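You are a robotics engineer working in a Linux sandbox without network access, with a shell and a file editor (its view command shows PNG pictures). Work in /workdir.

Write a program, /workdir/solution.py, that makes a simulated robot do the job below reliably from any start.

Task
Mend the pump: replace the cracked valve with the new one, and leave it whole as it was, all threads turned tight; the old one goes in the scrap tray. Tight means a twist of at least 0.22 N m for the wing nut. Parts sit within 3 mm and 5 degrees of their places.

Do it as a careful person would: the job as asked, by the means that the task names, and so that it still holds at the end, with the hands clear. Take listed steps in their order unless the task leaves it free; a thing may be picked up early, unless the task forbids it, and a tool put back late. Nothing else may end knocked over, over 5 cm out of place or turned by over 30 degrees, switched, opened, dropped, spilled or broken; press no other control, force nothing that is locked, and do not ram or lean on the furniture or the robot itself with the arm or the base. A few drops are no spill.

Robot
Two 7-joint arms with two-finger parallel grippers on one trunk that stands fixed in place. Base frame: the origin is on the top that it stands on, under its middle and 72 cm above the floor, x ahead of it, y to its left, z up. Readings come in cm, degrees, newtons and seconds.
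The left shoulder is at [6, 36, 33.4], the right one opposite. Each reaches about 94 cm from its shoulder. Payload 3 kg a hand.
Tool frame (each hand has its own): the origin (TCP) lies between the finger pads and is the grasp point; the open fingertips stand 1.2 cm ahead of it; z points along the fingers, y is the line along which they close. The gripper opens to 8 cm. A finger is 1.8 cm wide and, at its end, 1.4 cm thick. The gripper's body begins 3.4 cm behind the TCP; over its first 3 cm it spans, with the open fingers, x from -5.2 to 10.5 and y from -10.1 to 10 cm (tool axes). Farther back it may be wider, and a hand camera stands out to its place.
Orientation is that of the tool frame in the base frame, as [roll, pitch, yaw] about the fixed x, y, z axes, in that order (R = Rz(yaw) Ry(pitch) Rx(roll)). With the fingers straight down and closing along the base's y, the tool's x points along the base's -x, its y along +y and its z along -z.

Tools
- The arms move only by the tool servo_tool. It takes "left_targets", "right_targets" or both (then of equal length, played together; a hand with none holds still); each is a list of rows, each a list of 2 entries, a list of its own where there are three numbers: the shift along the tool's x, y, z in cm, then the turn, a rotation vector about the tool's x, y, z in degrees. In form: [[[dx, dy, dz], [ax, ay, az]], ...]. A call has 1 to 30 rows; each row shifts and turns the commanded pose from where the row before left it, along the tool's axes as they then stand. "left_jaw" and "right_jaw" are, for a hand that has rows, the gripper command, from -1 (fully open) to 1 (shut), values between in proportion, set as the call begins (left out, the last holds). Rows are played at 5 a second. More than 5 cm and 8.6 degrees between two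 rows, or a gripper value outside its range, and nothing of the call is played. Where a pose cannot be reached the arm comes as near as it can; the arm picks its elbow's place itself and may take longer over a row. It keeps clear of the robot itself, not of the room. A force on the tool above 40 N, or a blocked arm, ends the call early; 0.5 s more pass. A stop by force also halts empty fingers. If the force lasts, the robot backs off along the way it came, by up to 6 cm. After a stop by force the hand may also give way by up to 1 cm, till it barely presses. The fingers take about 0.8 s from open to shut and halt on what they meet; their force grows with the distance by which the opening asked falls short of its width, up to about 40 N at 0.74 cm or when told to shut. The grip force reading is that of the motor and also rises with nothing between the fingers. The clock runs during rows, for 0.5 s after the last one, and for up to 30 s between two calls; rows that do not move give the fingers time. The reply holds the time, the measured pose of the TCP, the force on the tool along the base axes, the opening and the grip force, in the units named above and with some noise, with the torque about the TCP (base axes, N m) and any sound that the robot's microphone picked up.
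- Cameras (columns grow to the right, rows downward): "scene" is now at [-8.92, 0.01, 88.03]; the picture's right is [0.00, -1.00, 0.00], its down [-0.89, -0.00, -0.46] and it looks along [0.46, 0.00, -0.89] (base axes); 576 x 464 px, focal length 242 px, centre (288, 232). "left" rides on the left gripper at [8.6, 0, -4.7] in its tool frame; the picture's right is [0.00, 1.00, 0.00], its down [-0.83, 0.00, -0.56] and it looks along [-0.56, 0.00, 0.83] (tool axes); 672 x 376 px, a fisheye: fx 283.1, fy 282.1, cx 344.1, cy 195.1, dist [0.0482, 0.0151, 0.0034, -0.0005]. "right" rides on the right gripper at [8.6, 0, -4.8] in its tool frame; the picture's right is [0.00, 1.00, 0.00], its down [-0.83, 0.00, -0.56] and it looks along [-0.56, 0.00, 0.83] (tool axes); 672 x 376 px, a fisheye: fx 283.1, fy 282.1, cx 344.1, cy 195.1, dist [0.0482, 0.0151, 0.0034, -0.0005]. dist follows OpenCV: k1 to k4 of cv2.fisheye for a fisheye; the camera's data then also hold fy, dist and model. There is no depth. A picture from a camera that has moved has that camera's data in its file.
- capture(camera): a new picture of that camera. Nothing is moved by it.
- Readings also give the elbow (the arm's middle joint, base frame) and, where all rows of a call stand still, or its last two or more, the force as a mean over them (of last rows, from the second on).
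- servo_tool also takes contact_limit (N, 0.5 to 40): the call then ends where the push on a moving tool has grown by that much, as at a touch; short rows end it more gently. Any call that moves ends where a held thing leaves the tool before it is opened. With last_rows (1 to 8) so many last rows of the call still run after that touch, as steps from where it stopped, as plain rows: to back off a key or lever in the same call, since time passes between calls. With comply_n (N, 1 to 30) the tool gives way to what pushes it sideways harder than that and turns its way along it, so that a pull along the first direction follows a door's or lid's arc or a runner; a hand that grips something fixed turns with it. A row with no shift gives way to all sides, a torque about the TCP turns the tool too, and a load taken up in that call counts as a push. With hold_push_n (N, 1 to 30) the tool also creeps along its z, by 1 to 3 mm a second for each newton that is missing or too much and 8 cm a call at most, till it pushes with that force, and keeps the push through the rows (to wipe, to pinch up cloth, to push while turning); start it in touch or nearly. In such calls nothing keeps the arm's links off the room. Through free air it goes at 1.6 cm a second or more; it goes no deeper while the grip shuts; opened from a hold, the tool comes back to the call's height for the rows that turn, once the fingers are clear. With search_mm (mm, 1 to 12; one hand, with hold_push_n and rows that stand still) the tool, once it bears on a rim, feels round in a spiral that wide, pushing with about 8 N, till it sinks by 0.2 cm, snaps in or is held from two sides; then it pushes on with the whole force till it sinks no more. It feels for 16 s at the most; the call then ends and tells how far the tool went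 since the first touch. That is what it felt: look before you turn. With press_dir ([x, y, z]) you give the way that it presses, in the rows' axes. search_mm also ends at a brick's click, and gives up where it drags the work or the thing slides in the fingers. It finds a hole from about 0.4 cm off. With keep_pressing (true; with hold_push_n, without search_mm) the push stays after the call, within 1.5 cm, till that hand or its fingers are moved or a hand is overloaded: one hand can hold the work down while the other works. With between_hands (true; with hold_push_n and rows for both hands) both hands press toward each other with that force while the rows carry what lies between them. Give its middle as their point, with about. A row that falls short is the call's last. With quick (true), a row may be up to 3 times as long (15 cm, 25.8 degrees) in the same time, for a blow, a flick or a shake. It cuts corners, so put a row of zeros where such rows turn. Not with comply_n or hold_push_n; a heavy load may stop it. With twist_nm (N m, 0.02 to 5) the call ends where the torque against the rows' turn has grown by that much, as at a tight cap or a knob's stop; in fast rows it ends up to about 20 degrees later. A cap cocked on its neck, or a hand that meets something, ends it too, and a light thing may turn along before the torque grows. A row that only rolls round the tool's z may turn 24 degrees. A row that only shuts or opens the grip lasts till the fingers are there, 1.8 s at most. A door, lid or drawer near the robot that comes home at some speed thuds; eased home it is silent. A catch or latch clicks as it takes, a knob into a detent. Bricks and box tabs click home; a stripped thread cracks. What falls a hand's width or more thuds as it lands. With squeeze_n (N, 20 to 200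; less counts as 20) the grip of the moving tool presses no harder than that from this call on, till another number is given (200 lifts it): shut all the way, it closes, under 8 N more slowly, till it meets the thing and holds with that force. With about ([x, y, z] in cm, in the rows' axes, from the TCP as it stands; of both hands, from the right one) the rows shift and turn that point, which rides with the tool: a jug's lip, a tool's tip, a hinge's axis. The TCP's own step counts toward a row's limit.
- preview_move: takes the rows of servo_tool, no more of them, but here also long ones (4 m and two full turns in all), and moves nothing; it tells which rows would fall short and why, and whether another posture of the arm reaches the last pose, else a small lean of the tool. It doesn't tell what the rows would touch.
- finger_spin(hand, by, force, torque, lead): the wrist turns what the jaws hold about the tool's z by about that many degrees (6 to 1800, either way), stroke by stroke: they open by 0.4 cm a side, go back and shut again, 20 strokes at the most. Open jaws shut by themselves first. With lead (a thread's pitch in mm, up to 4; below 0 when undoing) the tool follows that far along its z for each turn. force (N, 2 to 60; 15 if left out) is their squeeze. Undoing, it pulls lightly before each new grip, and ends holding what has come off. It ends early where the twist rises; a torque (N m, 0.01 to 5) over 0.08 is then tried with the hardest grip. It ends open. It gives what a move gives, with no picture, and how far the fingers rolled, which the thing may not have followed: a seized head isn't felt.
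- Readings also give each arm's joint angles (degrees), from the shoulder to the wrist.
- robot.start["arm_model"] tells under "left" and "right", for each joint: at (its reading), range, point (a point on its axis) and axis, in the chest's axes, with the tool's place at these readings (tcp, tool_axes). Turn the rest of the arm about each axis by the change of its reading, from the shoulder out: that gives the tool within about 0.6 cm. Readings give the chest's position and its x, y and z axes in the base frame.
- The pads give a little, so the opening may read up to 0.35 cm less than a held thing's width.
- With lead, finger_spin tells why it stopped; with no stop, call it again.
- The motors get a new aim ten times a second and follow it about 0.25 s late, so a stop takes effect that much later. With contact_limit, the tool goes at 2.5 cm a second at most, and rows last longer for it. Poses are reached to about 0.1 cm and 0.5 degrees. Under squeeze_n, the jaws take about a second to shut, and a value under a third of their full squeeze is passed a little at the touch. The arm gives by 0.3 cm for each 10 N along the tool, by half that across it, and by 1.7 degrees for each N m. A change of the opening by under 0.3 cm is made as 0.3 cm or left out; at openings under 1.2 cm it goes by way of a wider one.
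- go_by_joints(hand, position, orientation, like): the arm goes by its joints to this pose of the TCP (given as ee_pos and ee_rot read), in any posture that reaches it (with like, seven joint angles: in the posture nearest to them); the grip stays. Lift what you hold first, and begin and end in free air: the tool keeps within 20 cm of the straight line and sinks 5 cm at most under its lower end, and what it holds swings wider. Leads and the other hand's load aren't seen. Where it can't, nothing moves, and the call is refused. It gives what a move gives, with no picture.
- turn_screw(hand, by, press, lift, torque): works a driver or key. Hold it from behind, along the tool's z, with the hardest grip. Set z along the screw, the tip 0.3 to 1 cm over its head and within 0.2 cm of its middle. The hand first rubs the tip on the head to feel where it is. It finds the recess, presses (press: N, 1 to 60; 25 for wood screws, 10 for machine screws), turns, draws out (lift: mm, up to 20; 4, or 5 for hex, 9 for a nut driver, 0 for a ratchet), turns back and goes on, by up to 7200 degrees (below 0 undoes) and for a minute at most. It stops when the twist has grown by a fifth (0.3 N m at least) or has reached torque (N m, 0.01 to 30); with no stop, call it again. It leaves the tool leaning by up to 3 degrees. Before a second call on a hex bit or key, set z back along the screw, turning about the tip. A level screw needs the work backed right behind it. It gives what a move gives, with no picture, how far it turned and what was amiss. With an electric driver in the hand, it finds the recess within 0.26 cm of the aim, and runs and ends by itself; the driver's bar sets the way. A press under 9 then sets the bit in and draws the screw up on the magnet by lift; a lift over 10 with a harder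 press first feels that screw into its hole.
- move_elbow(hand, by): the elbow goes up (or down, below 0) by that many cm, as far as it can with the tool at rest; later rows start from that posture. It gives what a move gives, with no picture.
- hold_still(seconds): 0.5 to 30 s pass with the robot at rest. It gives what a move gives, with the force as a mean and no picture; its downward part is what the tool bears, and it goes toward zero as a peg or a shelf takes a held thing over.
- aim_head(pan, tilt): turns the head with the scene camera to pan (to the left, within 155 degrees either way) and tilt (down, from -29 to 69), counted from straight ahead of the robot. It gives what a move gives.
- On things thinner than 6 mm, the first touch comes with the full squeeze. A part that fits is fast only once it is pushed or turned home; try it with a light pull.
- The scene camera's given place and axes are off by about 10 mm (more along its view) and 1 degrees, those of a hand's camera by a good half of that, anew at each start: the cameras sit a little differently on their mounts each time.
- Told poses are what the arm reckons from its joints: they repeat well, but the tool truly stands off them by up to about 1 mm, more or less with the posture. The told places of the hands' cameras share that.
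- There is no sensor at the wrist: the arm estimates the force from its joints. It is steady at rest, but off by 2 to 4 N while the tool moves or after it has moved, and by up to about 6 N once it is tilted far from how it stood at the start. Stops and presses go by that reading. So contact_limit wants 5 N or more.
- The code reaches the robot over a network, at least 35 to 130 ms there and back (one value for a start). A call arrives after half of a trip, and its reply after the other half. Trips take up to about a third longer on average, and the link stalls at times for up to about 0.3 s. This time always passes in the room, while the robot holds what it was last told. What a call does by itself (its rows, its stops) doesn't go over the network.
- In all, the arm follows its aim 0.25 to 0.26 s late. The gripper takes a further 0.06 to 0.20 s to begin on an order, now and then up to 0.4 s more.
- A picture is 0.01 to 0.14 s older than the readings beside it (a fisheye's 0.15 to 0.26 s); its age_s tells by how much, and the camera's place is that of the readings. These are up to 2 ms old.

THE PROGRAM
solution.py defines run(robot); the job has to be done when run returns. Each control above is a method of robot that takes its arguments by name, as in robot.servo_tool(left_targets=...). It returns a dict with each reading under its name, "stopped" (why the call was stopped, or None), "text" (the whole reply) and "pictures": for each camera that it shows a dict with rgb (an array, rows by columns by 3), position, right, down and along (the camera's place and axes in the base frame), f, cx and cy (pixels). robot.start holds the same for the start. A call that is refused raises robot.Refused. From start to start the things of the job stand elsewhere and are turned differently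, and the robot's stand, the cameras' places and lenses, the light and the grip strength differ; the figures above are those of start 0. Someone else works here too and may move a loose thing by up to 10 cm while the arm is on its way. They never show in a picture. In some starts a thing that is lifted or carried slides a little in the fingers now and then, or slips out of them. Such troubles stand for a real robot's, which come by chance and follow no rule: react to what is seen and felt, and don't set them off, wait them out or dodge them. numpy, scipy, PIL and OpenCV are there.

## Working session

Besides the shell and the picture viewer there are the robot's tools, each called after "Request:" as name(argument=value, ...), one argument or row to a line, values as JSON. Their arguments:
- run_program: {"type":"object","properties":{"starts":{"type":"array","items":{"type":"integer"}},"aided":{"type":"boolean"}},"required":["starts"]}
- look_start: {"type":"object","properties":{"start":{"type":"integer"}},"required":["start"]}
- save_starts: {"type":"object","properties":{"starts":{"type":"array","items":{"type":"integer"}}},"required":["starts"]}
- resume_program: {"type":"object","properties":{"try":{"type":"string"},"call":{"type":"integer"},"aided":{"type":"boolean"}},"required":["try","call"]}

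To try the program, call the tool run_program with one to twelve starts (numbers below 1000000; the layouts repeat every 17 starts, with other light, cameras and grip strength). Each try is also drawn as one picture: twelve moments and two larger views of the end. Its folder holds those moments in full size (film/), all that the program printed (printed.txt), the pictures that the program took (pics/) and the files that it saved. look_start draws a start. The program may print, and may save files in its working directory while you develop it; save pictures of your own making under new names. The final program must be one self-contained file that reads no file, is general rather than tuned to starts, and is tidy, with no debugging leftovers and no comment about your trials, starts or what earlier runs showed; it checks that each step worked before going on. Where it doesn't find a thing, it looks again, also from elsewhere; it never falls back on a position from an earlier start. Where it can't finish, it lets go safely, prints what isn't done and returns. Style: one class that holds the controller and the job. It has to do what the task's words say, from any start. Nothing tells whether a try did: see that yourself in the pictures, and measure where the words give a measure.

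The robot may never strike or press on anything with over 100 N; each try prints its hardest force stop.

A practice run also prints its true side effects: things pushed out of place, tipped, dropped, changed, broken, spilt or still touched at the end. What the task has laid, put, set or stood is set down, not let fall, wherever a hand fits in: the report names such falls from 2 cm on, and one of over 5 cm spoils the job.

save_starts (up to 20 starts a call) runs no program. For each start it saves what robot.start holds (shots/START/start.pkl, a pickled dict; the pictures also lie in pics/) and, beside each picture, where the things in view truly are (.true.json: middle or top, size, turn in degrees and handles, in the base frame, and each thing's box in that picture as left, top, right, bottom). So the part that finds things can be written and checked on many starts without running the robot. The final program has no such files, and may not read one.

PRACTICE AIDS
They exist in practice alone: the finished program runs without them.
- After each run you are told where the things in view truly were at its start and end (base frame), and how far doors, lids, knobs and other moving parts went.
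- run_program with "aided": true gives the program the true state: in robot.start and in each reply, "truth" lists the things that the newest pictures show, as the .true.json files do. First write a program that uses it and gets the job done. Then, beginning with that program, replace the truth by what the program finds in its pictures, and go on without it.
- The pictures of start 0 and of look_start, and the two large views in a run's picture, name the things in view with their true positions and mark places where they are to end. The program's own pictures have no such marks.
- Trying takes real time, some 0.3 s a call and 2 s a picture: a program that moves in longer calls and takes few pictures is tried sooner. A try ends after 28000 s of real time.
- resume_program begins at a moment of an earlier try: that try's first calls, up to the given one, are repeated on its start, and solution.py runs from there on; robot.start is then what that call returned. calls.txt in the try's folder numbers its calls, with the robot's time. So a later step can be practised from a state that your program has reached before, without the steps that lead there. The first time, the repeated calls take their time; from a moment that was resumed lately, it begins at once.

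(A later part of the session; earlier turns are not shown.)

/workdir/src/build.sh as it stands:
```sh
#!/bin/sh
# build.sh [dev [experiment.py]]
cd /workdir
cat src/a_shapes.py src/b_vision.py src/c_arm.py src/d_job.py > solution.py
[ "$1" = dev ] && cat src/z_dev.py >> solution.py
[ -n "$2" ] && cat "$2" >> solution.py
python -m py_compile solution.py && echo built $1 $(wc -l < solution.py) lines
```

```bash
cd /workdir && sed -n 720,1010p src/d_job.py
```

```text
                places = [pose(*spots[index], rz=yaw) for index in best]
                swing = abs(wrap(heading(places[0] @ stance @ self.grip) - heading(self.tool)))
                if again:
                    rooms = [self.rooms_along([place @ route for place in places], LOOSE[kind(name)].opening, ['table'])
                             for route in again]
                    trouble = 5 * (1.5 - np.max(rooms, 0)).clip(0, 3) + wrist_strain(places[0] @ again[0][0])
                else:  # a leaning hand reaches best from the side, and it did not as the part lay
                    trouble = 8 * abs((places[0] @ stance)[:3, 2] @ unit(spots[best[0]] - SHOULDER)) + 6 * (swing < 40)
                targets += [place @ stance for place in places]
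                totals += list(costs[best] + 0.3 * tilt_of(stance) + trouble + 0.005 * swing)
        return targets, totals

    def put_aside(self):
        """Stands the held part on the table; chooses the place anew if the part swings in the fingers on the way."""
        for _ in range(3):
            grip, (targets, costs) = self.grip, self.spare_places()
            target = targets[self.reach(self.routes_down(targets, 4.0), costs, self.width, ['table'])]
            if self.hand == 'right' and (self.held != 'barrel' or tilt_of(target) < 60):
                self.sight_load(self.look())
            if close(grip, self.grip, 2.0, 10):
                break
        self.parked.append((self.held, target))
        self.set_down(target)

    def scrap(self):
        """Lays the held valve in the tray, leaning the hand where the arm is cramped."""
        ways = list(product(((0, 0), (2, 1), (2, -1), (-2, 1), (-2, -1)), range(0, 360, 10),
                            (0, 15, 30, 38, 45, 50, -15, -30)))
        costs = [0.06 * abs(pitch) + 0.2 * np.hypot(*spot) for spot, _, pitch in ways]
        for _ in range(TRIES):
            tray = self.places['tray']
            targets = [self.resting(self.held, hand_at((0, 0, 0), yaw, pitch) @ inv(self.grip),
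                                    apply(tray, (*spot, FLOORS['tray'][1]))) for spot, yaw, pitch in ways]
            index = self.reach(self.routes_down(targets, 8.0), costs, self.width + 1.3, ['table'])
            self.find('tray', tray)
            if level_gap(tray, self.places['tray']) < 1.5 and close(self.tool, targets[index] @ self.grip, 9, 5):
                self.sight_load(self.look())
                self.set_down(pose(*(self.places['tray'] - tray)[:3, 3] / 2) @ targets[index])
                return
        raise RuntimeError('the tray is never where it was seen')

    def pull_out(self, name):
        """Takes a part by its grip and draws it straight up out of the pump."""
        part = PARTS[name]
        grips, costs = grips_for(name)
        routes = [descent(self.places[name] @ grip, part.clear) for grip in grips]
        index = self.reach(routes, costs, part.opening, self.fitted)
        roomy = (self.rooms_along(routes, part.opening, self.fitted) > 0.6) & np.equal(costs, 0)
        self.seat_grips.setdefault(kind(name), [grips[index], *compress(grips, roomy)])
        if name in NUTS:
            self.check_nut(name)
        else:
            self.sight_pump(self.look())
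        self.hold(name, self.take(name, self.places[name] @ grips[index]))
        self.fitted.remove(name)
        top = up(self.tool, part.clear)
        if self.play(straight(self.tool, up(self.tool, part.entry + 0.3), 0.4), contact_limit=8 if name in NUTS else 25):
            self.let_go(4.0)
        else:
            self.move(top, 2.0)

    def insert(self):
        """Puts the held part into the pump; with a grip that does not allow that, puts it aside to take it anew."""
        name, part = self.held, PARTS[self.held]
        ways = list(product(range(0, 360, 5), (72, 48))) if name in NUTS else [(0, 0)]
        seats = [self.seat(name) @ pose(rz=yaw) for yaw, _ in ways]
        routes = [descent(seat @ self.grip, part.clear) + stroke(seat, self.grip, turn, 24)[1:]
                  for seat, (_, turn) in zip(seats, ways)]
        costs = [0.003 * abs(wrap(heading(route[0]) - heading(self.tool))) - 0.1 * turn
                 for route, (_, turn) in zip(routes, ways)]
        proper = (name not in self.upset and abs(self.held_width - part.width) < 0.5 and tilt_of(self.grip) > 163
                  and any(close(self.grip, grip, 1.0, 17) for grip in grips_for(name)[0]))
        index = self.approach(routes, costs, part.opening, self.fitted) if proper else None
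        if index is None or not self.lower(seats[index]):
            self.put_aside()

    def lower(self, seat):
        """Lowers the held part, by sight and by touch, into the seat that it is over; says whether it went in."""
        part, in_pump = PARTS[self.held], inv(self.places['foot']) @ seat

        def goal(height=0.0):
            return up(self.places['foot'] @ in_pump @ self.grip, height)

        def height_left():
            view = self.look()
            self.sight_load(view)
            self.sight_pump(view)
            return self.tool[2, 3] - goal()[2, 3]

        legs = [(part.entry + 0.5, -0.1, 0.25)] if part.entry < 5 else [(part.entry + 0.5, 1.0, 0.5), (0.5, -0.1, 0.25)]
        self.settle(goal(height_left()))
        for _ in range(3):
            self.move(goal(part.entry + 1.0), 2.0)
            for top, bottom, step in legs:
                height_left()
                self.settle(goal(top), 0.05)
                if self.play(straight(self.tool, goal(bottom), step), contact_limit=7):
                    break
            if self.tool[2, 3] - goal()[2, 3] > 0.25:
                self.play([self.tool], hold_push_n=8, search_mm=3, press_dir=(-self.tool[2, :3]).tolist())
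            if height_left() < 0.3:
                self.let_go(part.clear)
                return True
            self.rise(goal(part.entry + 1.0)[2, 3] - self.tool[2, 3])
        self.move(goal(part.clear), 2.0)
        return False

    # --------------------------------------------------------------------------------------- nuts

    def check_nut(self, name):
        """Measures a nut from where the hand is; gives its pose."""
        if not self.sight_seat(name, self.look()):
            raise RuntimeError(f'cannot see the {name}')
        return self.places[name]

    def dip(self, name):
        """Lowers the shut fingertips between a nut's wings. Gives the hand's pose that would put them on its axis,
        and the point of their orbit at which they are."""
        axis = pose(*self.seat(name)[:2, 3], 21.0)
        ways = list(product(range(0, 360, 5), (0, -10, -20)))
        leans = [np.radians(pitch) for _, pitch in ways]
        hands = [hand_at((0, 0, 0), bearing(self.places['foot'][:3, 0]) + yaw, pitch)
                 @ pose(z=(0.7 + 0.9 * np.sin(lean)) / np.cos(lean) - 1.2) for (yaw, pitch), lean in zip(ways, leans)]
        routes = [[up(axis @ hand, 4), *orbit(axis @ hand, np.arange(0.125, 1, 0.25))] for hand in hands]
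        costs = [0.08 * abs(pitch) + (wrap(yaw, 90) / 20) ** 2 + 0.002 * abs(wrap(heading(hand) - heading(self.tool)))
                 for (yaw, pitch), hand in zip(ways, hands)]
        hand = hands[self.reach(routes, costs, NUT.opening, self.fitted)]
        nut = self.check_nut(name)
        hand = pose(*nut[:2, 3], 21.0) @ hand
        start = wrap(bearing(nut[:3, 0]) + 90 - heading(hand), 180) / 360
        spot = orbit(hand, [start])[0]
        self.set_jaws(0)
        self.settle(up(spot, self.tool[2, 3] - spot[2, 3]))
        self.move(spot, 1.0, contact_limit=10)
        return hand, start

    def crank(self, hand, start, end, rows_per_turn, **options):
        """Takes the fingertips round the hub, so that they push a wing ahead of them."""
        return self.play(orbit(hand, np.linspace(start, end, int(abs(end - start) * rows_per_turn) + 2)[1:]), **options)

    def leave_nut(self, name):
        """Eases off the nut, rises and looks at it; gives its height."""
        push = np.array(self.state['right_contact_force']) * (1, 1, 0)
        self.play([pose(*0.03 * push) @ self.tool] + straight(self.tool, up(self.tool, 4.0), 2.0))
        self.set_jaws(NUT.opening)
        return self.check_nut(name)[2, 3]

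    def unscrew(self, name):
        """Turns a nut off its thread, and leaves its wings in line with the hand."""
        hand, start = self.dip(name)
        end = round(start + NUT_TURNS + 1.1) - 0.12
        stopped = self.crank(hand, start, start + 0.35, 40) or self.crank(hand, start + 0.35, end, 15)
        if self.leave_nut(name) < YOKE_TOP + 0.35 or stopped:
            raise RuntimeError(f'the {name} does not come loose')

    def run_down(self, name, turns, force=10):
        """Turns a nut on by so many turns, or till it resists with that force; says whether it did resist."""
        hand, start = self.dip(name)
        stopped = self.crank(hand, start, start - turns - 0.15, 20 if force < 20 else 60, contact_limit=force)
        if self.leave_nut(name) > YOKE_TOP + 0.35:
            raise RuntimeError(f'the {name} is not down on the yoke')
        return bool(stopped)

    def wring(self, name, turn, torque):
        """Turns the gripped nut on by that much at most, and lets go; says whether it resisted with this torque."""
        for _ in range(turn // 6):
            stopped = self.play([nudged(self.tool, np.array([0, 0, 0, 0, 0, -6]))] * 3)
            tight = self.state['right_ft_torque'][2] > torque
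            if tight or stopped:
                break
        self.set_jaws(NUT.opening)
        self.rise(4.0)
        return self.check_nut(name)[2, 3] < YOKE_TOP + 0.35 and tight

    def tighten(self, name, torque):
        """Grips a nut by its hub and turns it on, stroke by stroke, till it resists with this torque.
        Where the hand has no room for a stroke that moves it, the fingertips push the wing instead."""
        ways = [(yaw, pitch, turn, turn - wrap(yaw, 180))
                for yaw, pitch, turn in product((0, 180, -20, 160), (0, -10), (96, 72, 48, 24))]
        ways = [way for way in ways if way[3] > WING_PLAY]
        grips = [hand_at((0, 0, NUT.height), yaw, pitch) for yaw, pitch, *_ in ways]
        costs = [0.05 * abs(pitch) - 0.04 * past + 0.05 * (past - turn) for _, pitch, turn, past in ways]
        for _ in range(TRIES):
            nut = self.places[name]
            routes = [[up(nut @ grip, 4), *stroke(nut, grip, way[2], 24)] for grip, way in zip(grips, ways)]
            index = self.approach(routes, costs, NUT.opening, self.fitted)
            if index is not None and close(self.check_nut(name), nut, 1.0, 8):
                self.take(name, self.places[name] @ grips[index])
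                if self.wring(name, ways[index][2], torque):
                    return
            if close(self.places[name], nut, 1.0, 8) and self.run_down(name, 0.5, force=28):
                return
        raise RuntimeError(f'the {name} does not get tight')

    # -------------------------------------------------------------------------------------- steps

    def stands_aside(self, name):
        return name not in self.upset | self.slipped and level_gap(self.places[name], self.places['foot']) > 18

    def lies_in_tray(self, name):
        middle = apply(inv(self.places['tray']) @ self.places[name], self.skins[name].mean(0))
        return name not in self.slipped and (np.abs(middle[:2]) < (4.2, 3.2)).all()

    def sits_in_pump(self, name):
        return name in self.fitted and (name in NUTS or close(self.places[name], self.seat(name), 0.4, 4))

    def bring(self, name, arrived, deliver):
        """Fetches a part, from the pump or from the table, and delivers it, till it is seen to have arrived."""
        for _ in range(TRIES):
            if self.held and (self.held != name or self.hand == 'left'):
                self.put_aside()
            if self.hand == 'left':
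                self.change_hands()
            for part in list(self.released):
                self.trace(part)
            if name in self.places and arrived(name):
                return
            if name in self.fitted:
                if name in NUTS and name not in self.slipped:
                    self.unscrew(name)
                self.pull_out(name)
            elif not self.held:
                self.pick(name)
            if self.held == name and self.hand == 'right':
                deliver()
        raise RuntimeError(f'the {name} does not stay where it is put')

    def steps(self):
        def take_out(name):
            return f'take out the {name}', partial(self.bring, name, self.stands_aside, self.put_aside)

        def put_in(name):
            return f'put in the {name}', partial(self.bring, name, self.sits_in_pump, self.insert)

        def tighten(name, torque):
            return f'tighten the {name}', partial(self.tighten, name, torque)

        return [('find the things', self.survey),
                take_out('plunger'), take_out('near nut'), take_out('far nut'), take_out('barrel'),
                ('scrap the old valve', partial(self.bring, 'old valve', self.lies_in_tray, self.scrap)),
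                put_in('new valve'), put_in('barrel'),
                put_in('far nut'), ('run the far nut down', partial(self.run_down, 'far nut', NUT_TURNS)),
                put_in('near nut'), ('run the near nut down', partial(self.run_down, 'near nut', NUT_TURNS + 2)),
                tighten('near nut', 0.4), tighten('far nut', 0.55), tighten('near nut', 0.55),
                put_in('plunger'), ('clear the hand', partial(self.rise, 8.0))]

    def back_off(self):
        """After a trouble: opens fingers that carry nothing, and goes back up to where the hand came from."""
        if not self.held and self.width > 0.5 and self.state[f'{self.hand}_finger_force'] > 10:
            self.set_jaws(self.width + 1.5)
        self.play(straight(self.tool, up(self.tool, max(self.trail[-1][2, 3] - self.tool[2, 3], 0)), 2.0))
        self.raise_elbow()

    def attempt(self, what, step):
        """Tries a step several times; says whether it worked."""
        for again in range(TRIES):
            try:
                if again:
                    self.back_off()
                step()
                return True
            except (RuntimeError, self.robot.Refused) as trouble:
                print(f'Trying to {what}: {trouble}')
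        return False

    def give_up(self):
        """Sets down what the hand holds, in a free place or else right here, and draws the hand away."""
        self.back_off()
        if self.held:
            with suppress(RuntimeError, self.robot.Refused):
                self.put_aside()
        if self.held:
            self.play(straight(self.tool, up(self.tool, 1 - self.tool[2, 3]), 1.0), contact_limit=10)
            self.let_go(8.0)

    def run(self):
        steps = self.steps()
        while steps and self.attempt(*steps[0]):
            steps.pop(0)
        if steps:
            self.attempt('let go', self.give_up)
        print('Not done: ' + ', '.join(what for what, _ in steps) if steps else 'The pump is mended.')


def run(robot):
    PumpMender(robot).run()
```

```bash
cd /workdir && export OMP_NUM_THREADS=1; time python dev/mock.py $(seq 0 16) 2>&1 | tail -30 | cut -c1-200
```

```text
0 ok 482 worst 0.8 reposes 19 qmax3 21 asides 5 none [] high 28/23/x49,28/18/x42 15/16/x39,15/16/x39 15/18/x38,15/18/x38 26/13/x42,26/13/x42 23/27/x44 11/32/x36,22/23/x38 ['42,-30', '37,-1', '32,-9', 
1 ok 431 worst 0.7 reposes 12 qmax3 24 asides 4 none [] high 28/21/x42,28/21/x42 15/11/x34,15/16/x36 15/15/x37,15/15/x37 26/15/x46,26/16/x46 18/23/x27 15/19/x26 ['42,-30', '34,2', '37,-6', '46,-9'] cp
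2 ok 438 worst 0.7 reposes 12 qmax3 25 asides 4 none [] high 28/21/x42,28/21/x42 15/16/x36,15/16/x36 15/20/x42,15/15/x39 26/14/x34,26/15/x34 23/26/x27 22/18/x28 ['42,-30', '34,2', '39,-5', '34,-11'] c
3 ok 427 worst 0.7 reposes 10 qmax3 24 asides 4 none [] high 28/21/x42,28/21/x42 15/16/x36,15/16/x36 22/17/x42,21/17/x42 26/15/x42,26/15/x42 18/23/x27 15/16/x28 ['42,-30', '34,2', '42,-0', '42,-9'] cp
4 ok 459 worst 0.4 reposes 20 qmax3 23 asides 4 none [] high 28/17/x42,28/17/x42 15/16/x35,15/17/x35 15/18/x40,15/18/x40 26/15/x46,26/15/x46 18/37/x32 21/16/x28 ['42,-30', '34,2', '38,-6', '46,-9'] cp
5 ok 420 worst 0.5 reposes 8 qmax3 24 asides 4 none [] high 28/21/x42,28/21/x42 15/16/x36,15/16/x36 21/14/x36,21/17/x36 26/15/x42,26/15/x42 18/23/x27 22/20/x32 ['42,-30', '34,2', '36,10', '42,-9'] cpu
6 ok 445 worst 0.6 reposes 15 qmax3 24 asides 4 none [] high 28/21/x42,28/21/x42 15/16/x36,15/16/x36 15/20/x43,15/15/x41 26/14/x36,26/14/x36 23/26/x27 22/17/x27 ['42,-30', '34,2', '41,-3', '36,-9'] cp
7 ok 429 worst 0.4 reposes 11 qmax3 24 asides 4 none [] high 28/21/x42,28/21/x42 15/17/x37,15/17/x37 15/17/x39,15/18/x39 26/15/x42,26/15/x42 18/17/x28 15/21/x29 ['42,-30', '36,1', '38,9', '42,-9'] cpu
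8 ok 462 worst 0.7 reposes 18 qmax3 25 asides 5 none ['insert'] high 28/21/x42,28/21/x42 15/16/x36,15/16/x36 15/20/x38,15/20/x38 26/15/x43,26/15/x43 18/23/x27 6/6/x24,15/16/x30 ['42,-30', '34,2', '34,
9 ok 441 worst 0.5 reposes 13 qmax3 25 asides 4 none [] high 28/21/x42,28/21/x42 15/17/x37,15/17/x37 15/19/x37,15/14/x32 26/15/x42,26/15/x42 18/23/x27 15/14/x28 ['42,-30', '36,2', '32,-5', '42,-9'] cp
10 ok 447 worst 0.7 reposes 15 qmax3 25 asides 4 none [] high 28/21/x42,28/21/x42 15/16/x36,15/16/x36 15/20/x41,15/20/x41 26/15/x46,26/16/x46 18/23/x27 15/23/x35 ['42,-30', '34,2', '38,-5', '46,-9'] c
11 ok 438 worst 0.8 reposes 14 qmax3 25 asides 4 none [] high 28/20/x43,28/20/x43 15/15/x37,15/15/x37 15/16/x40,15/17/x40 26/14/x42,26/14/x42 18/23/x33 15/15/x28 ['42,-30', '34,2', '38,10', '42,-9'] c
12 ok 427 worst 0.8 reposes 8 qmax3 22 asides 4 none [] high 28/22/x43,28/22/x43 15/16/x38,15/17/x38 15/14/x41,15/14/x41 26/15/x42,26/15/x42 18/23/x33 15/17/x35 ['42,-30', '34,-2', '41,2', '42,-9'] cp
13 ok 484 worst 0.7 reposes 20 qmax3 24 asides 5 none [] high 28/22/x43,28/22/x43 15/16/x38,15/16/x38 15/14/x42,15/14/x42 26/15/x42,26/15/x42 18/23/x33 6/29/x25,22/18/x33 ['42,-30', '34,2', '42,2', '4
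14 ok 496 worst 0.3 reposes 22 qmax3 24 asides 5 none ['pick', 'pick'] high 28/21/x42,28/21/x42 15/16/x36,15/16/x36 15/15/x39,15/15/x39 26/14/x34,26/15/x34 18/15/x26 30/43/x43,21/15/x43 ['42,-30', '34
15 ok 426 worst 0.9 reposes 10 qmax3 24 asides 4 none [] high 28/22/x43,28/22/x43 15/16/x38,15/16/x38 15/14/x42,15/14/x42 26/15/x42,26/15/x42 18/23/x33 15/16/x30 ['42,-30', '34,2', '42,2', '42,-9'] cp
16 ok 448 worst 0.7 reposes 17 qmax3 24 asides 4 none [] high 28/21/x42,28/21/x42 15/16/x36,15/16/x36 15/20/x41,15/15/x37 26/15/x46,26/16/x46 18/23/x27 15/15/x25 ['42,-30', '34,2', '37,-6', '46,-9'] c
real	4m22.984s
user	7m54.741s
sys	0m9.032s
```

```bash
cd /workdir && rm -f dev/resume.txt; src/build.sh dev && cat src/z_dev.py | head -100
```

```text
built dev 1649 lines


# ======================================================================== development harness
import os, pickle, sys, time, json, traceback, inspect
np.set_printoptions(precision=2, suppress=True, linewidth=220)
LOG = None
def log(*a):
    print(*a, file=LOG, flush=True)
def f6(T):
    return '-' if T is None else str(twist(T).round(2))
class Proxy:
    def __init__(s, robot): s.r = robot; s.n = 0; s.start = robot.start; s.Refused = robot.Refused
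    def __getattr__(s, name):
        def f(**k):
            s.n += 1
            try: out = getattr(s.r, name)(**k)
            except s.Refused as e:
                log(f'#{s.n} {name} REFUSED {e}'); raise
            who = [fr.function for fr in inspect.stack(0)[1:9] if fr.function not in ('call', 'play', 'travel', 'f', 'attempt', 'run', '<genexpr>')][:3]
            extra = ' | '.join(l for l in out.get('text', '').split('\n') if l and not l.startswith(('left_', 'right_', 't:', 'chest', 'head pan', 'right joints allow')))
            opts = {a: (round(b, 2) if isinstance(b, float) else b) for a, b in k.items() if a not in ('right_targets', 'left_targets', 'position', 'orientation', 'like')}
            if name == 'servo_tool' or name in ('move_elbow', 'go_by_joints', 'finger_spin'):
                h = DEV.hand
                log(f"#{s.n} {out['t']:.1f} {'<'.join(who)} {name if name != 'servo_tool' else len(k.get(h + '_targets', []))} {opts or ''} p{out[h + '_ee_pos']} r{out[h + '_ee_rot']} F{out[h + '_contact_force']} Tz{out[h + '_ft_torque'][2]} w{out[h + '_grip_width']} g{out[h + '_finger_force']} q{np.round(out[h + '_joint angles']).astype(int)} {'STOP ' + str(out['stopped']) if out['stopped'] else ''} {extra[:260]}")
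            elif name == 'preview_move':
                if 'every row' not in extra: log(f'#{s.n} preview {extra[:200]}')
            elif extra and name != 'capture': log(f'#{s.n} {name} {extra[:200]}')
            return out
        return f
_locate, _fit = locate, fit
def mname(model):
    return next((k for k, v in MODELS.items() if v is model), '?')
def locate(model, guesses, spans, *a):
    t = time.process_time(); out = _locate(model, guesses, spans, *a)
    log(f'      locate {mname(model)} span {spans} -> {f6(out[0])} score {out[1]:.2f} share {out[2]:.2f} cpu {time.process_time() - t:.1f}')
    if DEV.views: DEV.views[-1]['fits'].append((mname(model), list(DEV.fitted), tuple(out)))
    return out
KEEP = ('mounts', 'table_tints', 'places', 'fitted', 'seat_grips', 'held', 'grip', 'bare', 'released', 'upset', 'slipped', 'held_width', 'wall', 'trail', 'parked')
class Dev(PumpMender):
    def __init__(s, robot):
        global LOG, DEV
        LOG = open('log.txt', 'w'); DEV = s
        super().__init__(Proxy(robot)); s.views = []; s.skip = None
        if robot.start['t'] > 0.5:
            snap = pickle.load(open(open('/workdir/dev/resume.txt').read().strip(), 'rb'))
            if 'state' in snap: snap = dict(snap['state'], n=snap['n'], what=None)
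            s.robot.n, s.skip = snap.pop('n'), snap.pop('what'); s.__dict__.update(snap)
    def snapshot(s, what):
        state = {k: v for k, v in s.__dict__.items() if k not in ('robot', 'state', 'skins', 'limits', 'views', 'skip')}
        pickle.dump(dict(state, n=s.robot.n, what=what), open(f'snap_{s.robot.n}.pkl', 'wb'))
    def steps(s):
        steps = super().steps()
        if s.skip: steps = steps[[w for w, _ in steps].index(s.skip):]
        def wrapped(what, step):
            def go():
                log(f'=== {what} (snap_{s.robot.n}) t={s.state["t"]} cpu={time.process_time():.0f}'); s.snapshot(what)
                try: step()
                except Exception as e:
                    log('!!! ', repr(e), [f'{f.name}:{f.lineno}' for f in traceback.extract_tb(e.__traceback__)][1:]); raise
                finally: s.flush()
            return go
        return [(w, wrapped(w, f)) for w, f in steps]
    def flush(s):
        for v in s.views: pickle.dump(v, open(f'view_{v["n"]}.pkl', 'wb'))
        s.views = []
    def look(s, camera='right'):
        s.flush(); v = super().look(camera); truth = s.state.get('truth') or []
        s.views.append(dict(n=s.robot.n, lens=dict(v.lens), camera=v.camera, robot=v.robot, tool=s.tool, width=s.width, truth=truth, fits=[], name=camera, state=pickle.loads(pickle.dumps({k: getattr(s, k) for k in KEEP})), q=s.joints, ql=s.state['left_joint angles']))
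        log(f'   view_{s.robot.n} {camera} ' + ' '.join(f"{t['name'].split()[-1] if 'valve' not in t['name'] else t['name'][:3]}{t.get('centre', t.get('top'))}/{t['yaw']:.0f}/{t.get('tilt', 0):.0f}".replace(' ', '') for t in truth if t['name'] != 'leaflet'))
        return v
    def sight_pump(s, view):
        before = s.places['foot']; super().sight_pump(view); log('      pump', f6(s.places['foot']), 'same' if before is s.places['foot'] else '')
    def sight_load(s, view):
        before = s.grip; log('      load expected at', f6(s.tool @ inv(before))); super().sight_load(view); log('      load moved in hand by', f6(inv(s.grip) @ before))
        if s.views: s.views[-1]['fits'].append((s.held, list(s.fitted), (s.tool @ inv(s.grip), 0, 0)))
    def calibrate(s):
        super().calibrate(); log('      calibrated', f6(s.places['foot']), 'mount', f6(s.mounts['right']))
    def approach(s, routes, costs, opening, touching=()):
        t = time.process_time(); i = super().approach(routes, costs, opening, touching)
        if i is None: log('      reach NONE of', len(routes), 'best room', s.rooms_along(routes, opening, touching).max().round(1)); return i
        g = min(routes[i], key=lambda T: round(T[2, 3], 2))
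        r = s.rehearse(s.joints[None], [routes[i]], opening, touching).min()
        log(f'      reach {g[:3, 3]} yaw {heading(g) % 360:.0f} lean {twist(inv(hand_at((0, 0, 0), heading(g))) @ g)[3:5]} room {r:.1f} of {len(routes)} cpu {time.process_time() - t:.1f}')
        return i
    def sight(s, name, view, *a):
        ok = super().sight(name, view, *a); T = s.places.get(name)
        log(f'      sight {name}', f'{T[:3, 3]} yaw {bearing(T[:3, 0]):.0f} tilt {tilt_of(T):.0f}' if ok else 'NONE', 'upset' if name in s.upset else '')
        if s.views: s.views[-1]['fits'].append((name, list(s.fitted), (T if ok else np.eye(4), 0, 0)))
        return ok
    def sight_seat(s, name, view):
        ok = super().sight_seat(name, view); log(f'      seat {name}', f6(inv(s.seat(name)) @ s.places[name]) if ok else 'NONE'); return ok
def run(robot):
    global TRIES
    d = Dev(robot)
    try: d.run()
    except Exception as e:
        log(traceback.format_exc()); print('CRASH', repr(e)[:150])
    finally:
        d.flush(); import resource; log('END', d.state['t'], 'cpu', time.process_time(), 'MB', resource.getrusage(0).ru_maxrss // 1024)
```

```bash
cd /workdir && cat src/a_shapes.py
```

```text
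"""Mends the rain barrel pump with the right arm.

The pump is taken apart (plunger, wing nuts, barrel), the cracked valve goes into the scrap tray,
the new one into the seat, and the pump is put together again in the leaflet's order.

Things are found by their colour and then located by fitting the edges of simple solid models to the
pictures. Moves are checked against a model of both arms and of what stands on the table before they
are played. Lengths are in cm, angles in degrees, and poses are 4x4 matrices in the base frame.
"""
from collections import namedtuple
from contextlib import suppress
from functools import lru_cache, partial
from itertools import compress, islice, product

import cv2
import numpy as np
from scipy.optimize import least_squares
from scipy.spatial import ConvexHull, cKDTree
from scipy.spatial.transform import Rotation

# ------------------------------------------------------------------------------------------ poses


def pose(x=0.0, y=0.0, z=0.0, rx=0.0, ry=0.0, rz=0.0):
    """A pose from a shift and a rotation vector."""
    out = np.eye(4)
    out[:3, :3] = Rotation.from_rotvec([rx, ry, rz], degrees=True).as_matrix()
    out[:3, 3] = x, y, z
    return out


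def twist(frame):
    """The shift and the rotation vector of a pose, as six numbers."""
    return np.r_[frame[:3, 3], Rotation.from_matrix(frame[:3, :3]).as_rotvec(degrees=True)]


def inv(frame):
    return np.linalg.inv(frame)


def apply(frame, points):
    """Points given in a frame (or in each of several frames), in the frame's parent."""
    turned = np.asarray(points, float) @ np.swapaxes(frame[..., :3, :3], -1, -2)
    return turned + (frame[:3, 3] if frame.ndim == 2 else frame[..., None, :3, 3])


def unit(vectors):
    return vectors / (np.linalg.norm(vectors, axis=-1, keepdims=True) + 1e-12)


def bearing(vector):
    return np.degrees(np.arctan2(vector[1], vector[0]))


def wrap(angle, period=360.0):
    return (angle + period / 2) % period - period / 2


def tilt_of(frame):
    return np.degrees(np.arccos(np.clip(frame[2, 2], -1, 1)))


def hand_at(point, yaw, pitch=0.0, roll=0.0):
    """Fingers down at a point, the camera looking toward yaw; pitch leans about the closing axis."""
    return pose(*point[:3], rz=yaw) @ pose(ry=180) @ pose(rx=roll, ry=pitch)


def up(frame, height):
    return pose(z=height) @ frame


def nudged(frame, change):
    """The frame shifted, and turned about its own origin, along the base axes."""
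    return pose(*(frame[:3, 3] + change[:3]), *change[3:]) @ pose(*-frame[:3, 3]) @ frame


def apart(first, second):
    """The distance and the angle between two poses."""
    change = twist(inv(first) @ second)
    return np.linalg.norm(change[:3]), np.linalg.norm(change[3:])


def close(first, second, distance, angle):
    return bool(np.all(np.less(apart(first, second), (distance, angle))))


def level_gap(first, second):
    """The distance between two poses as seen from above."""
    return np.linalg.norm((first - second)[:2, 3])


def lattice(spans, step):
    """Points a step apart that reach so far to both sides along x, y and z."""
    axes = [step * np.arange(-round(span / step), round(span / step) + 1) for span in spans]
    return np.stack(np.meshgrid(*axes, indexing='ij'), -1).reshape(-1, 3)


# ----------------------------------------------------------------------------------------- models
# The pump's frame lies on the table under the barrel: x runs through the tie rods, y along the spout.
# A loose part has its origin in the middle of its underside.

ROD_X, ROD_TOP = 6.4, 20.33

Piece = namedtuple('Piece', 'corners edges sides planes colour')


def piece(corners, colour=''):
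    """A convex piece: its edges, the two faces at each edge, and all its faces."""
    hull = ConvexHull(corners)
    faces = hull.equations
    found = np.array([(triangle[k - 1], triangle[k - 2], i, other)
                      for i, triangle in enumerate(hull.simplices)
                      for k, other in enumerate(hull.neighbors[i])
                      if other > i and faces[i, :3] @ faces[other, :3] < 0.9999])
    return Piece(corners[hull.vertices], corners[found[:, :2]], faces[found[:, 2:]],
                 np.unique(faces.round(5), axis=0), colour)


def drum(radius, bottom, top, x=0.0, y=0.0, sides=32):
    angles = np.arange(sides) * 2 * np.pi / sides
    radius *= 1 + np.pi ** 2 / (3 * sides ** 2)
    return np.array([(x + radius * np.cos(a), y + radius * np.sin(a), z) for z in (bottom, top) for a in angles])


def block(xs, ys, zs):
    return np.array([(x, y, z) for x in xs for y in ys for z in zs], float)


def hole(radius, z, x=0.0):
    """The rim of a hole, drawn on the face at height z."""
    return piece(drum(radius, z - 0.03, z + 0.002, x))


def placed(model, frame):
    return [piece(apply(frame, part.corners), part.colour) for part in model]


WING = ((0.75, 0.3), (1.47, 0.8), (1.89, 1.98), (1.63, 2.35), (1.13, 2.35), (0.75, 1.1))
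KNOB = np.r_[drum(1.3, 0.34, 1.82), drum(1.09, 1.82, 2.04)]
MODELS = {
    'board': [piece(block((-9.46, 9.46), (-5.46, 5.46), (0, 1.74)), 'wood')],
    'foot': [piece(drum(4.58, 1.74, 2.3), 'green'),
             piece(np.vstack([block((-x, x), (-y, y), (4.27, 4.96))
                              for x, y in ((1.2, 3.03), (7.36, 1.29), (7.74, 0.8))]), 'green'),
             piece(drum(3.45, 4.96, 5.84), 'green'), hole(2.61, 5.84),
             *(piece(drum(0.4, 5.4, ROD_TOP, x, sides=16)) for x in (-ROD_X, ROD_X))],
    'barrel': [piece(drum(2.5, 0, 11.0), 'brass'),
               piece(drum(3.08, 11.0, 14.5), 'green'), hole(2.48, 14.5),
               piece(block((-7.85, 7.85), (-1.36, 1.36), (12.58, 13.5)), 'green'),
               *(hole(0.51, 13.5, x) for x in (-ROD_X, ROD_X)),
               piece(drum(0.81, 2.5, 7.4, y=12.2, sides=16)[:, [0, 2, 1]], 'green'),
               piece(drum(0.78, 9.4, 11.4, y=8.4, sides=16), 'green')],
    'plunger': [piece(drum(2.12, 0, 1.5), 'orange'), piece(drum(0.3, 1.5, 14.5, sides=12)),
                piece(drum(3.0, 10.0, 10.37), 'green'),
                piece(np.r_[drum(0.9, -3.3, 3.3, x=15.15, sides=20),
                            drum(0.6, -3.6, 3.6, x=15.15, sides=20)][:, ::-1], 'wood')],
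    'nut': [piece(drum(0.845, 0, 1.1, sides=24), 'brass'), hole(0.42, 1.1),
            *(piece(np.array([(side * x, y, z) for x, z in WING for y in (-0.19, 0.19)]), 'brass')
              for side in (-1, 1))],
    'old valve': [piece(drum(2.5, 0, 0.34), 'rubber'), piece(KNOB, 'rust')],
    'new valve': [piece(drum(2.5, 0, 0.34), 'orange'), piece(KNOB), hole(1.09, 2.04)],
    'tray': [piece(np.vstack([drum(0.9, 0, 2.15, x, y, 16) for x in (-5.05, 5.05) for y in (-4.0, 4.0)]), 'steel')],
    'leaflet': [piece(np.r_[block((-21, 21), (9.4, 9.6), (0,)), block((-21, 21), (-5.6, -5.4), (26.5,))], 'paper'),
                piece(block((-21, 21), (-9.6, 9.4), (0, 0.1)))],
    'finger': [piece(block((-0.95, 0.95), (0, 1.5), (-0.7, 1.25))),
               piece(np.r_[block((-1, 1), (0.8, 1.8), (-0.6,)), block((-1.1, 1.1), (1.4, 3.0), (-3.4,))])],
}
```

Request:
run_program(
  starts=[146,155,160,161,162,163,164,165,166,167,168,169],
  aided=true,
)

```text
start 146: the program ran to its end; ended at 846 s after 538 calls; force stops 0; side effects: none; picture: runs/029_start146/film.png
truly, at the start (base frame, cm): new valve middle [16.0, -5.0, 1.1], turned 63.0 degrees; pump barrel middle [8.9, 15.0, 12.6], turned -90.0 degrees; pump plunger middle [12.0, 15.0, 17.9], turned -90.0 degrees; wing nut middle [12.0, 21.4, 20.1], turned -90.0 degrees; wing nut middle [12.0, 8.6, 20.1], turned -90.0 degrees; scrap top [4.0, -21.0, 0.4], turned 0.0 degrees; leaflet middle [36.2, 51.4, 13.3], turned -78.0 degrees
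truly, at the end (base frame, cm): new valve middle [12.0, 15.1, 6.1], turned -90.0 degrees; pump barrel middle [8.9, 14.9, 12.7], turned -90.0 degrees; pump plunger middle [12.0, 14.9, 18.0], turned -91.0 degrees; wing nut middle [12.0, 21.4, 20.1], turned 133.0 degrees; wing nut middle [12.0, 8.6, 20.1], turned 64.0 degrees; cracked valve middle [1.4, -19.2, 1.5], turned -93.0 degrees; scrap top [4.0, -21.0, 0.4], turned 0.0 degrees
Trying to put in the near nut: the near nut slipped out of the fingers
The pump is mended.

start 155: the program ran to its end; ended at 683 s after 471 calls; force stops 0; side effects: none; picture: runs/029_start155/film.png
truly, at the start (base frame, cm): new valve middle [19.5, -6.9, 1.1], turned -126.0 degrees; pump barrel middle [8.9, 15.0, 12.6], turned -90.0 degrees; pump plunger middle [12.0, 15.0, 17.9], turned -90.0 degrees; wing nut middle [12.0, 21.4, 20.1], turned -90.0 degrees; wing nut middle [12.0, 8.6, 20.1], turned -90.0 degrees; scrap top [4.0, -21.0, 0.4], turned 0.0 degrees; leaflet middle [31.5, 41.5, 13.3], turned -75.0 degrees
truly, at the end (base frame, cm): new valve middle [12.0, 15.0, 6.1], turned -91.0 degrees; pump barrel middle [8.9, 15.0, 12.7], turned -91.0 degrees; pump plunger middle [12.0, 15.0, 17.9], turned -90.0 degrees; wing nut middle [12.0, 21.4, 20.1], turned 134.0 degrees; wing nut middle [12.0, 8.6, 20.1], turned 65.0 degrees; cracked valve middle [3.8, -21.2, 1.5], turned -152.0 degrees; scrap top [4.0, -21.0, 0.4], turned 0.0 degrees
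Trying to take out the far nut: the far nut slipped out of the fingers
Trying to put in the plunger: the plunger slipped out of the fingers
The pump is mended.

start 160: the program ran to its end; ended at 682 s after 453 calls; force stops 0; side effects: none; picture: runs/029_start160/film.png
truly, at the start (base frame, cm): new valve middle [23.5, 7.5, 1.1], turned 129.0 degrees; pump barrel middle [8.9, 15.0, 12.6], turned -90.0 degrees; pump plunger middle [12.0, 15.0, 17.9], turned -90.0 degrees; wing nut middle [12.0, 21.4, 20.1], turned -90.0 degrees; wing nut middle [12.0, 8.6, 20.1], turned -90.0 degrees; scrap top [18.8, -12.4, 0.4], turned -47.0 degrees; leaflet middle [31.0, 51.7, 13.3], turned -89.0 degrees
truly, at the end (base frame, cm): new valve middle [12.0, 15.0, 6.1], turned -90.0 degrees; pump barrel middle [8.9, 15.0, 12.7], turned -91.0 degrees; pump plunger middle [12.0, 15.0, 18.0], turned -91.0 degrees; wing nut middle [12.0, 21.4, 20.1], turned 129.0 degrees; wing nut middle [12.0, 8.6, 20.1], turned 74.0 degrees; cracked valve middle [18.6, -11.5, 1.5], turned -141.0 degrees; scrap top [18.8, -12.4, 0.4], turned -47.0 degrees
The pump is mended.

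start 161: the program ran to its end; ended at 754 s after 489 calls; force stops 0; side effects: none; picture: runs/029_start161/film.png
truly, at the start (base frame, cm): new valve middle [17.4, -10.6, 1.1], turned -123.0 degrees; pump barrel middle [8.9, 15.0, 12.6], turned -90.0 degrees; pump plunger middle [12.0, 15.0, 17.9], turned -90.0 degrees; wing nut middle [12.0, 21.4, 20.1], turned -90.0 degrees; wing nut middle [12.0, 8.6, 20.1], turned -90.0 degrees; scrap top [4.0, -21.0, 0.4], turned 0.0 degrees; leaflet middle [36.1, 48.4, 13.3], turned -93.0 degrees
truly, at the end (base frame, cm): new valve middle [12.1, 15.0, 6.1], turned -91.0 degrees; pump barrel middle [8.9, 15.0, 12.7], turned -91.0 degrees; pump plunger middle [11.9, 14.9, 18.0], turned -92.0 degrees; wing nut middle [12.0, 21.4, 20.1], turned -45.0 degrees; wing nut middle [12.0, 8.6, 20.1], turned 63.0 degrees; cracked valve middle [4.0, -20.8, 1.5], turned -131.0 degrees; scrap top [4.0, -21.0, 0.4], turned 0.0 degrees
Trying to put in the new valve: the new valve slipped out of the fingers
Trying to put in the far nut: the far nut slipped out of the fingers
The pump is mended.

start 162: the program ran to its end; ended at 776 s after 508 calls; force stops 0; side effects: none; picture: runs/029_start162/film.png
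truly, at the start (base frame, cm): new valve middle [22.7, 7.4, 1.1], turned -102.0 degrees; pump barrel middle [8.9, 15.0, 12.6], turned -90.0 degrees; pump plunger middle [12.0, 15.0, 17.9], turned -90.0 degrees; wing nut middle [12.0, 21.4, 20.1], turned -90.0 degrees; wing nut middle [12.0, 8.6, 20.1], turned -90.0 degrees; scrap top [4.0, -21.0, 0.4], turned 0.0 degrees; leaflet middle [30.5, 47.0, 13.3], turned -102.0 degrees
truly, at the end (base frame, cm): new valve middle [12.0, 15.1, 6.1], turned -90.0 degrees; pump barrel middle [9.0, 14.9, 12.7], turned -90.0 degrees; pump plunger middle [12.2, 14.9, 18.0], turned -91.0 degrees; wing nut middle [12.0, 21.4, 20.2], turned -1.0 degrees; wing nut middle [12.0, 8.6, 20.1], turned -24.0 degrees; cracked valve middle [1.9, -20.3, 1.5], turned -92.0 degrees; scrap top [4.0, -21.0, 0.4], turned 0.0 degrees
Trying to tighten the far nut: the far nut is not down on the yoke
The pump is mended.

start 163: the program ran to its end; ended at 698 s after 466 calls; force stops 0; side effects: none; picture: runs/029_start163/film.png
truly, at the start (base frame, cm): new valve middle [16.0, -5.0, 1.1], turned 63.0 degrees; pump barrel middle [8.9, 15.0, 12.6], turned -90.0 degrees; pump plunger middle [12.0, 15.0, 17.9], turned -90.0 degrees; wing nut middle [12.0, 21.4, 20.1], turned -90.0 degrees; wing nut middle [12.0, 8.6, 20.1], turned -90.0 degrees; scrap top [4.0, -21.0, 0.4], turned 0.0 degrees; leaflet middle [36.2, 51.4, 13.3], turned -78.0 degrees
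truly, at the end (base frame, cm): new valve middle [12.0, 15.0, 6.1], turned -89.0 degrees; pump barrel middle [8.9, 15.0, 12.7], turned -90.0 degrees; pump plunger middle [12.0, 14.9, 17.9], turned -91.0 degrees; wing nut middle [12.0, 21.4, 20.1], turned 134.0 degrees; wing nut middle [12.0, 8.6, 20.1], turned 59.0 degrees; cracked valve middle [4.0, -21.1, 1.5], turned -141.0 degrees; scrap top [4.0, -21.0, 0.4], turned 0.0 degrees
The pump is mended.

start 164: the program ran to its end; ended at 778 s after 517 calls; force stops 0; side effects: none; picture: runs/029_start164/film.png
truly, at the start (base frame, cm): new valve middle [17.6, -2.7, 1.1], turned -81.0 degrees; pump barrel middle [13.9, 15.0, 12.6], turned -90.0 degrees; pump plunger middle [17.0, 15.0, 17.9], turned -90.0 degrees; wing nut middle [17.0, 21.4, 20.1], turned -90.0 degrees; wing nut middle [17.0, 8.6, 20.1], turned -90.0 degrees; scrap top [9.0, -21.0, 0.4], turned 0.0 degrees; leaflet middle [36.2, 50.6, 13.3], turned -75.0 degrees
truly, at the end (base frame, cm): new valve middle [16.9, 15.0, 6.1], turned -91.0 degrees; pump barrel middle [13.9, 15.0, 12.7], turned -90.0 degrees; pump plunger middle [17.0, 14.9, 18.0], turned -90.0 degrees; wing nut middle [17.0, 21.4, 20.1], turned -32.0 degrees; wing nut middle [17.0, 8.6, 20.1], turned 47.0 degrees; cracked valve middle [8.5, -20.8, 1.5], turned -143.0 degrees; scrap top [9.0, -21.0, 0.4], turned 0.0 degrees
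Trying to put in the far nut: the far nut slipped out of the fingers
Trying to put in the near nut: the near nut slipped out of the fingers
The pump is mended.

start 165: the program ran to its end; ended at 657 s after 447 calls; force stops 0; side effects: none; picture: runs/029_start165/film.png
truly, at the start (base frame, cm): new valve middle [30.5, 11.8, 1.1], turned 18.0 degrees; pump barrel middle [13.9, 20.0, 12.6], turned -90.0 degrees; pump plunger middle [17.0, 20.0, 17.9], turned -90.0 degrees; wing nut middle [17.0, 26.4, 20.1], turned -90.0 degrees; wing nut middle [17.0, 13.6, 20.1], turned -90.0 degrees; scrap top [9.0, -16.0, 0.4], turned 0.0 degrees; leaflet middle [42.8, 40.4, 13.3], turned -76.0 degrees
truly, at the end (base frame, cm): new valve middle [17.0, 19.9, 6.1], turned -87.0 degrees; pump barrel middle [14.0, 20.0, 12.7], turned -90.0 degrees; pump plunger middle [17.2, 20.0, 18.0], turned -90.0 degrees; wing nut middle [17.0, 26.4, 20.1], turned 140.0 degrees; wing nut middle [17.0, 13.6, 20.1], turned -89.0 degrees; cracked valve middle [9.1, -16.3, 1.5], turned -132.0 degrees; scrap top [9.0, -16.0, 0.4], turned 0.0 degrees
The pump is mended.

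start 166: the program ran to its end; ended at 737 s after 493 calls; force stops 0; side effects: none; picture: runs/029_start166/film.png
truly, at the start (base frame, cm): new valve middle [9.6, 2.0, 1.1], turned -163.0 degrees; pump barrel middle [13.9, 20.0, 12.6], turned -90.0 degrees; pump plunger middle [17.0, 20.0, 17.9], turned -90.0 degrees; wing nut middle [17.0, 26.4, 20.1], turned -90.0 degrees; wing nut middle [17.0, 13.6, 20.1], turned -90.0 degrees; scrap top [9.0, -16.0, 0.4], turned 0.0 degrees; leaflet middle [49.5, 39.9, 13.3], turned -93.0 degrees
truly, at the end (base frame, cm): new valve middle [17.1, 20.1, 6.1], turned -90.0 degrees; pump barrel middle [14.1, 19.9, 12.7], turned -90.0 degrees; pump plunger middle [17.1, 19.9, 18.0], turned -91.0 degrees; wing nut middle [17.0, 26.4, 20.2], turned 45.0 degrees; wing nut middle [17.0, 13.6, 20.1], turned 128.0 degrees; cracked valve middle [9.0, -15.2, 1.5], turned -142.0 degrees; scrap top [9.0, -16.0, 0.4], turned 0.0 degrees
The pump is mended.

start 167: the program ran to its end; ended at 485 s after 236 calls; force stops 0; side effects: none; picture: runs/029_start167/film.png
truly, at the start (base frame, cm): new valve middle [0.3, 22.4, 1.1], turned -159.0 degrees; pump barrel middle [8.9, 15.0, 12.6], turned -90.0 degrees; pump plunger middle [12.0, 15.0, 17.9], turned -90.0 degrees; wing nut middle [12.0, 21.4, 20.1], turned -90.0 degrees; wing nut middle [12.0, 8.6, 20.1], turned -90.0 degrees; scrap top [17.1, -4.4, 0.4], turned -5.0 degrees; leaflet middle [33.8, 37.0, 13.3], turned -74.0 degrees
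truly, at the end (base frame, cm): new valve middle [0.5, 22.3, 1.1], turned -159.0 degrees; pump barrel middle [38.6, -8.7, 7.3], turned -99.0 degrees; pump plunger middle [42.1, -30.1, 8.1], turned -101.0 degrees; wing nut middle [32.1, -6.0, 1.2], turned 102.0 degrees; wing nut middle [34.0, 1.9, 1.2], turned 82.0 degrees; cracked valve middle [17.2, -4.4, 1.5], turned -101.0 degrees; scrap top [17.1, -4.4, 0.4], turned -5.0 degrees; scrap tray middle [17.1, -4.4, 1.1], turned -5.0 degrees; leaflet middle [33.8, 37.0, 13.3], turned -74.0 degrees
Trying to put in the new valve: the arm has no clear way there
Trying to put in the new valve: the arm has no clear way there
Trying to put in the new valve: the arm has no clear way there
Trying to put in the new valve: the arm has no clear way there
Trying to put in the new valve: the arm has no clear way there
Not done: put in the new valve, put in the barrel, put in the far nut, run the far nut down, put in the near nut, run the near nut down, tighten the near nut, tighten the far nut, tighten the near nut, put in the plunger, clear the hand

start 168: the program ran to its end; ended at 655 s after 440 calls; force stops 0; side effects: none; picture: runs/029_start168/film.png
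truly, at the start (base frame, cm): new valve middle [20.2, -2.4, 1.1], turned -176.0 degrees; pump barrel middle [13.9, 20.0, 12.6], turned -90.0 degrees; pump plunger middle [17.0, 20.0, 17.9], turned -90.0 degrees; wing nut middle [17.0, 26.4, 20.1], turned -90.0 degrees; wing nut middle [17.0, 13.6, 20.1], turned -90.0 degrees; scrap top [9.0, -16.0, 0.4], turned 0.0 degrees; leaflet middle [43.9, 37.1, 13.3], turned -71.0 degrees
truly, at the end (base frame, cm): new valve middle [17.0, 20.0, 6.1], turned -90.0 degrees; pump barrel middle [14.0, 20.0, 12.7], turned -91.0 degrees; pump plunger middle [17.1, 19.9, 18.0], turned -91.0 degrees; wing nut middle [17.0, 26.4, 20.1], turned 158.0 degrees; wing nut middle [17.0, 13.6, 20.1], turned -106.0 degrees; cracked valve middle [9.1, -15.9, 1.5], turned -142.0 degrees; scrap top [9.0, -16.0, 0.4], turned 0.0 degrees
The pump is mended.

start 169: the program ran to its end; ended at 670 s after 464 calls; force stops 0; side effects: none; picture: runs/029_start169/film.png
truly, at the start (base frame, cm): new valve middle [16.7, -3.5, 1.1], turned -153.0 degrees; pump barrel middle [8.9, 15.0, 12.6], turned -90.0 degrees; pump plunger middle [12.0, 15.0, 17.9], turned -90.0 degrees; wing nut middle [12.0, 21.4, 20.1], turned -90.0 degrees; wing nut middle [12.0, 8.6, 20.1], turned -90.0 degrees; scrap top [4.0, -21.0, 0.4], turned 0.0 degrees; leaflet middle [32.0, 42.5, 13.3], turned -89.0 degrees
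truly, at the end (base frame, cm): new valve middle [12.1, 15.1, 6.1], turned -92.0 degrees; pump barrel middle [8.9, 15.0, 12.7], turned -91.0 degrees; pump plunger middle [12.0, 15.0, 18.0], turned -91.0 degrees; wing nut middle [12.0, 21.4, 20.1], turned 138.0 degrees; wing nut middle [12.0, 8.6, 20.1], turned 79.0 degrees; cracked valve middle [4.1, -21.4, 1.5], turned -152.0 degrees; scrap top [4.0, -21.0, 0.4], turned 0.0 degrees
The pump is mended.
```

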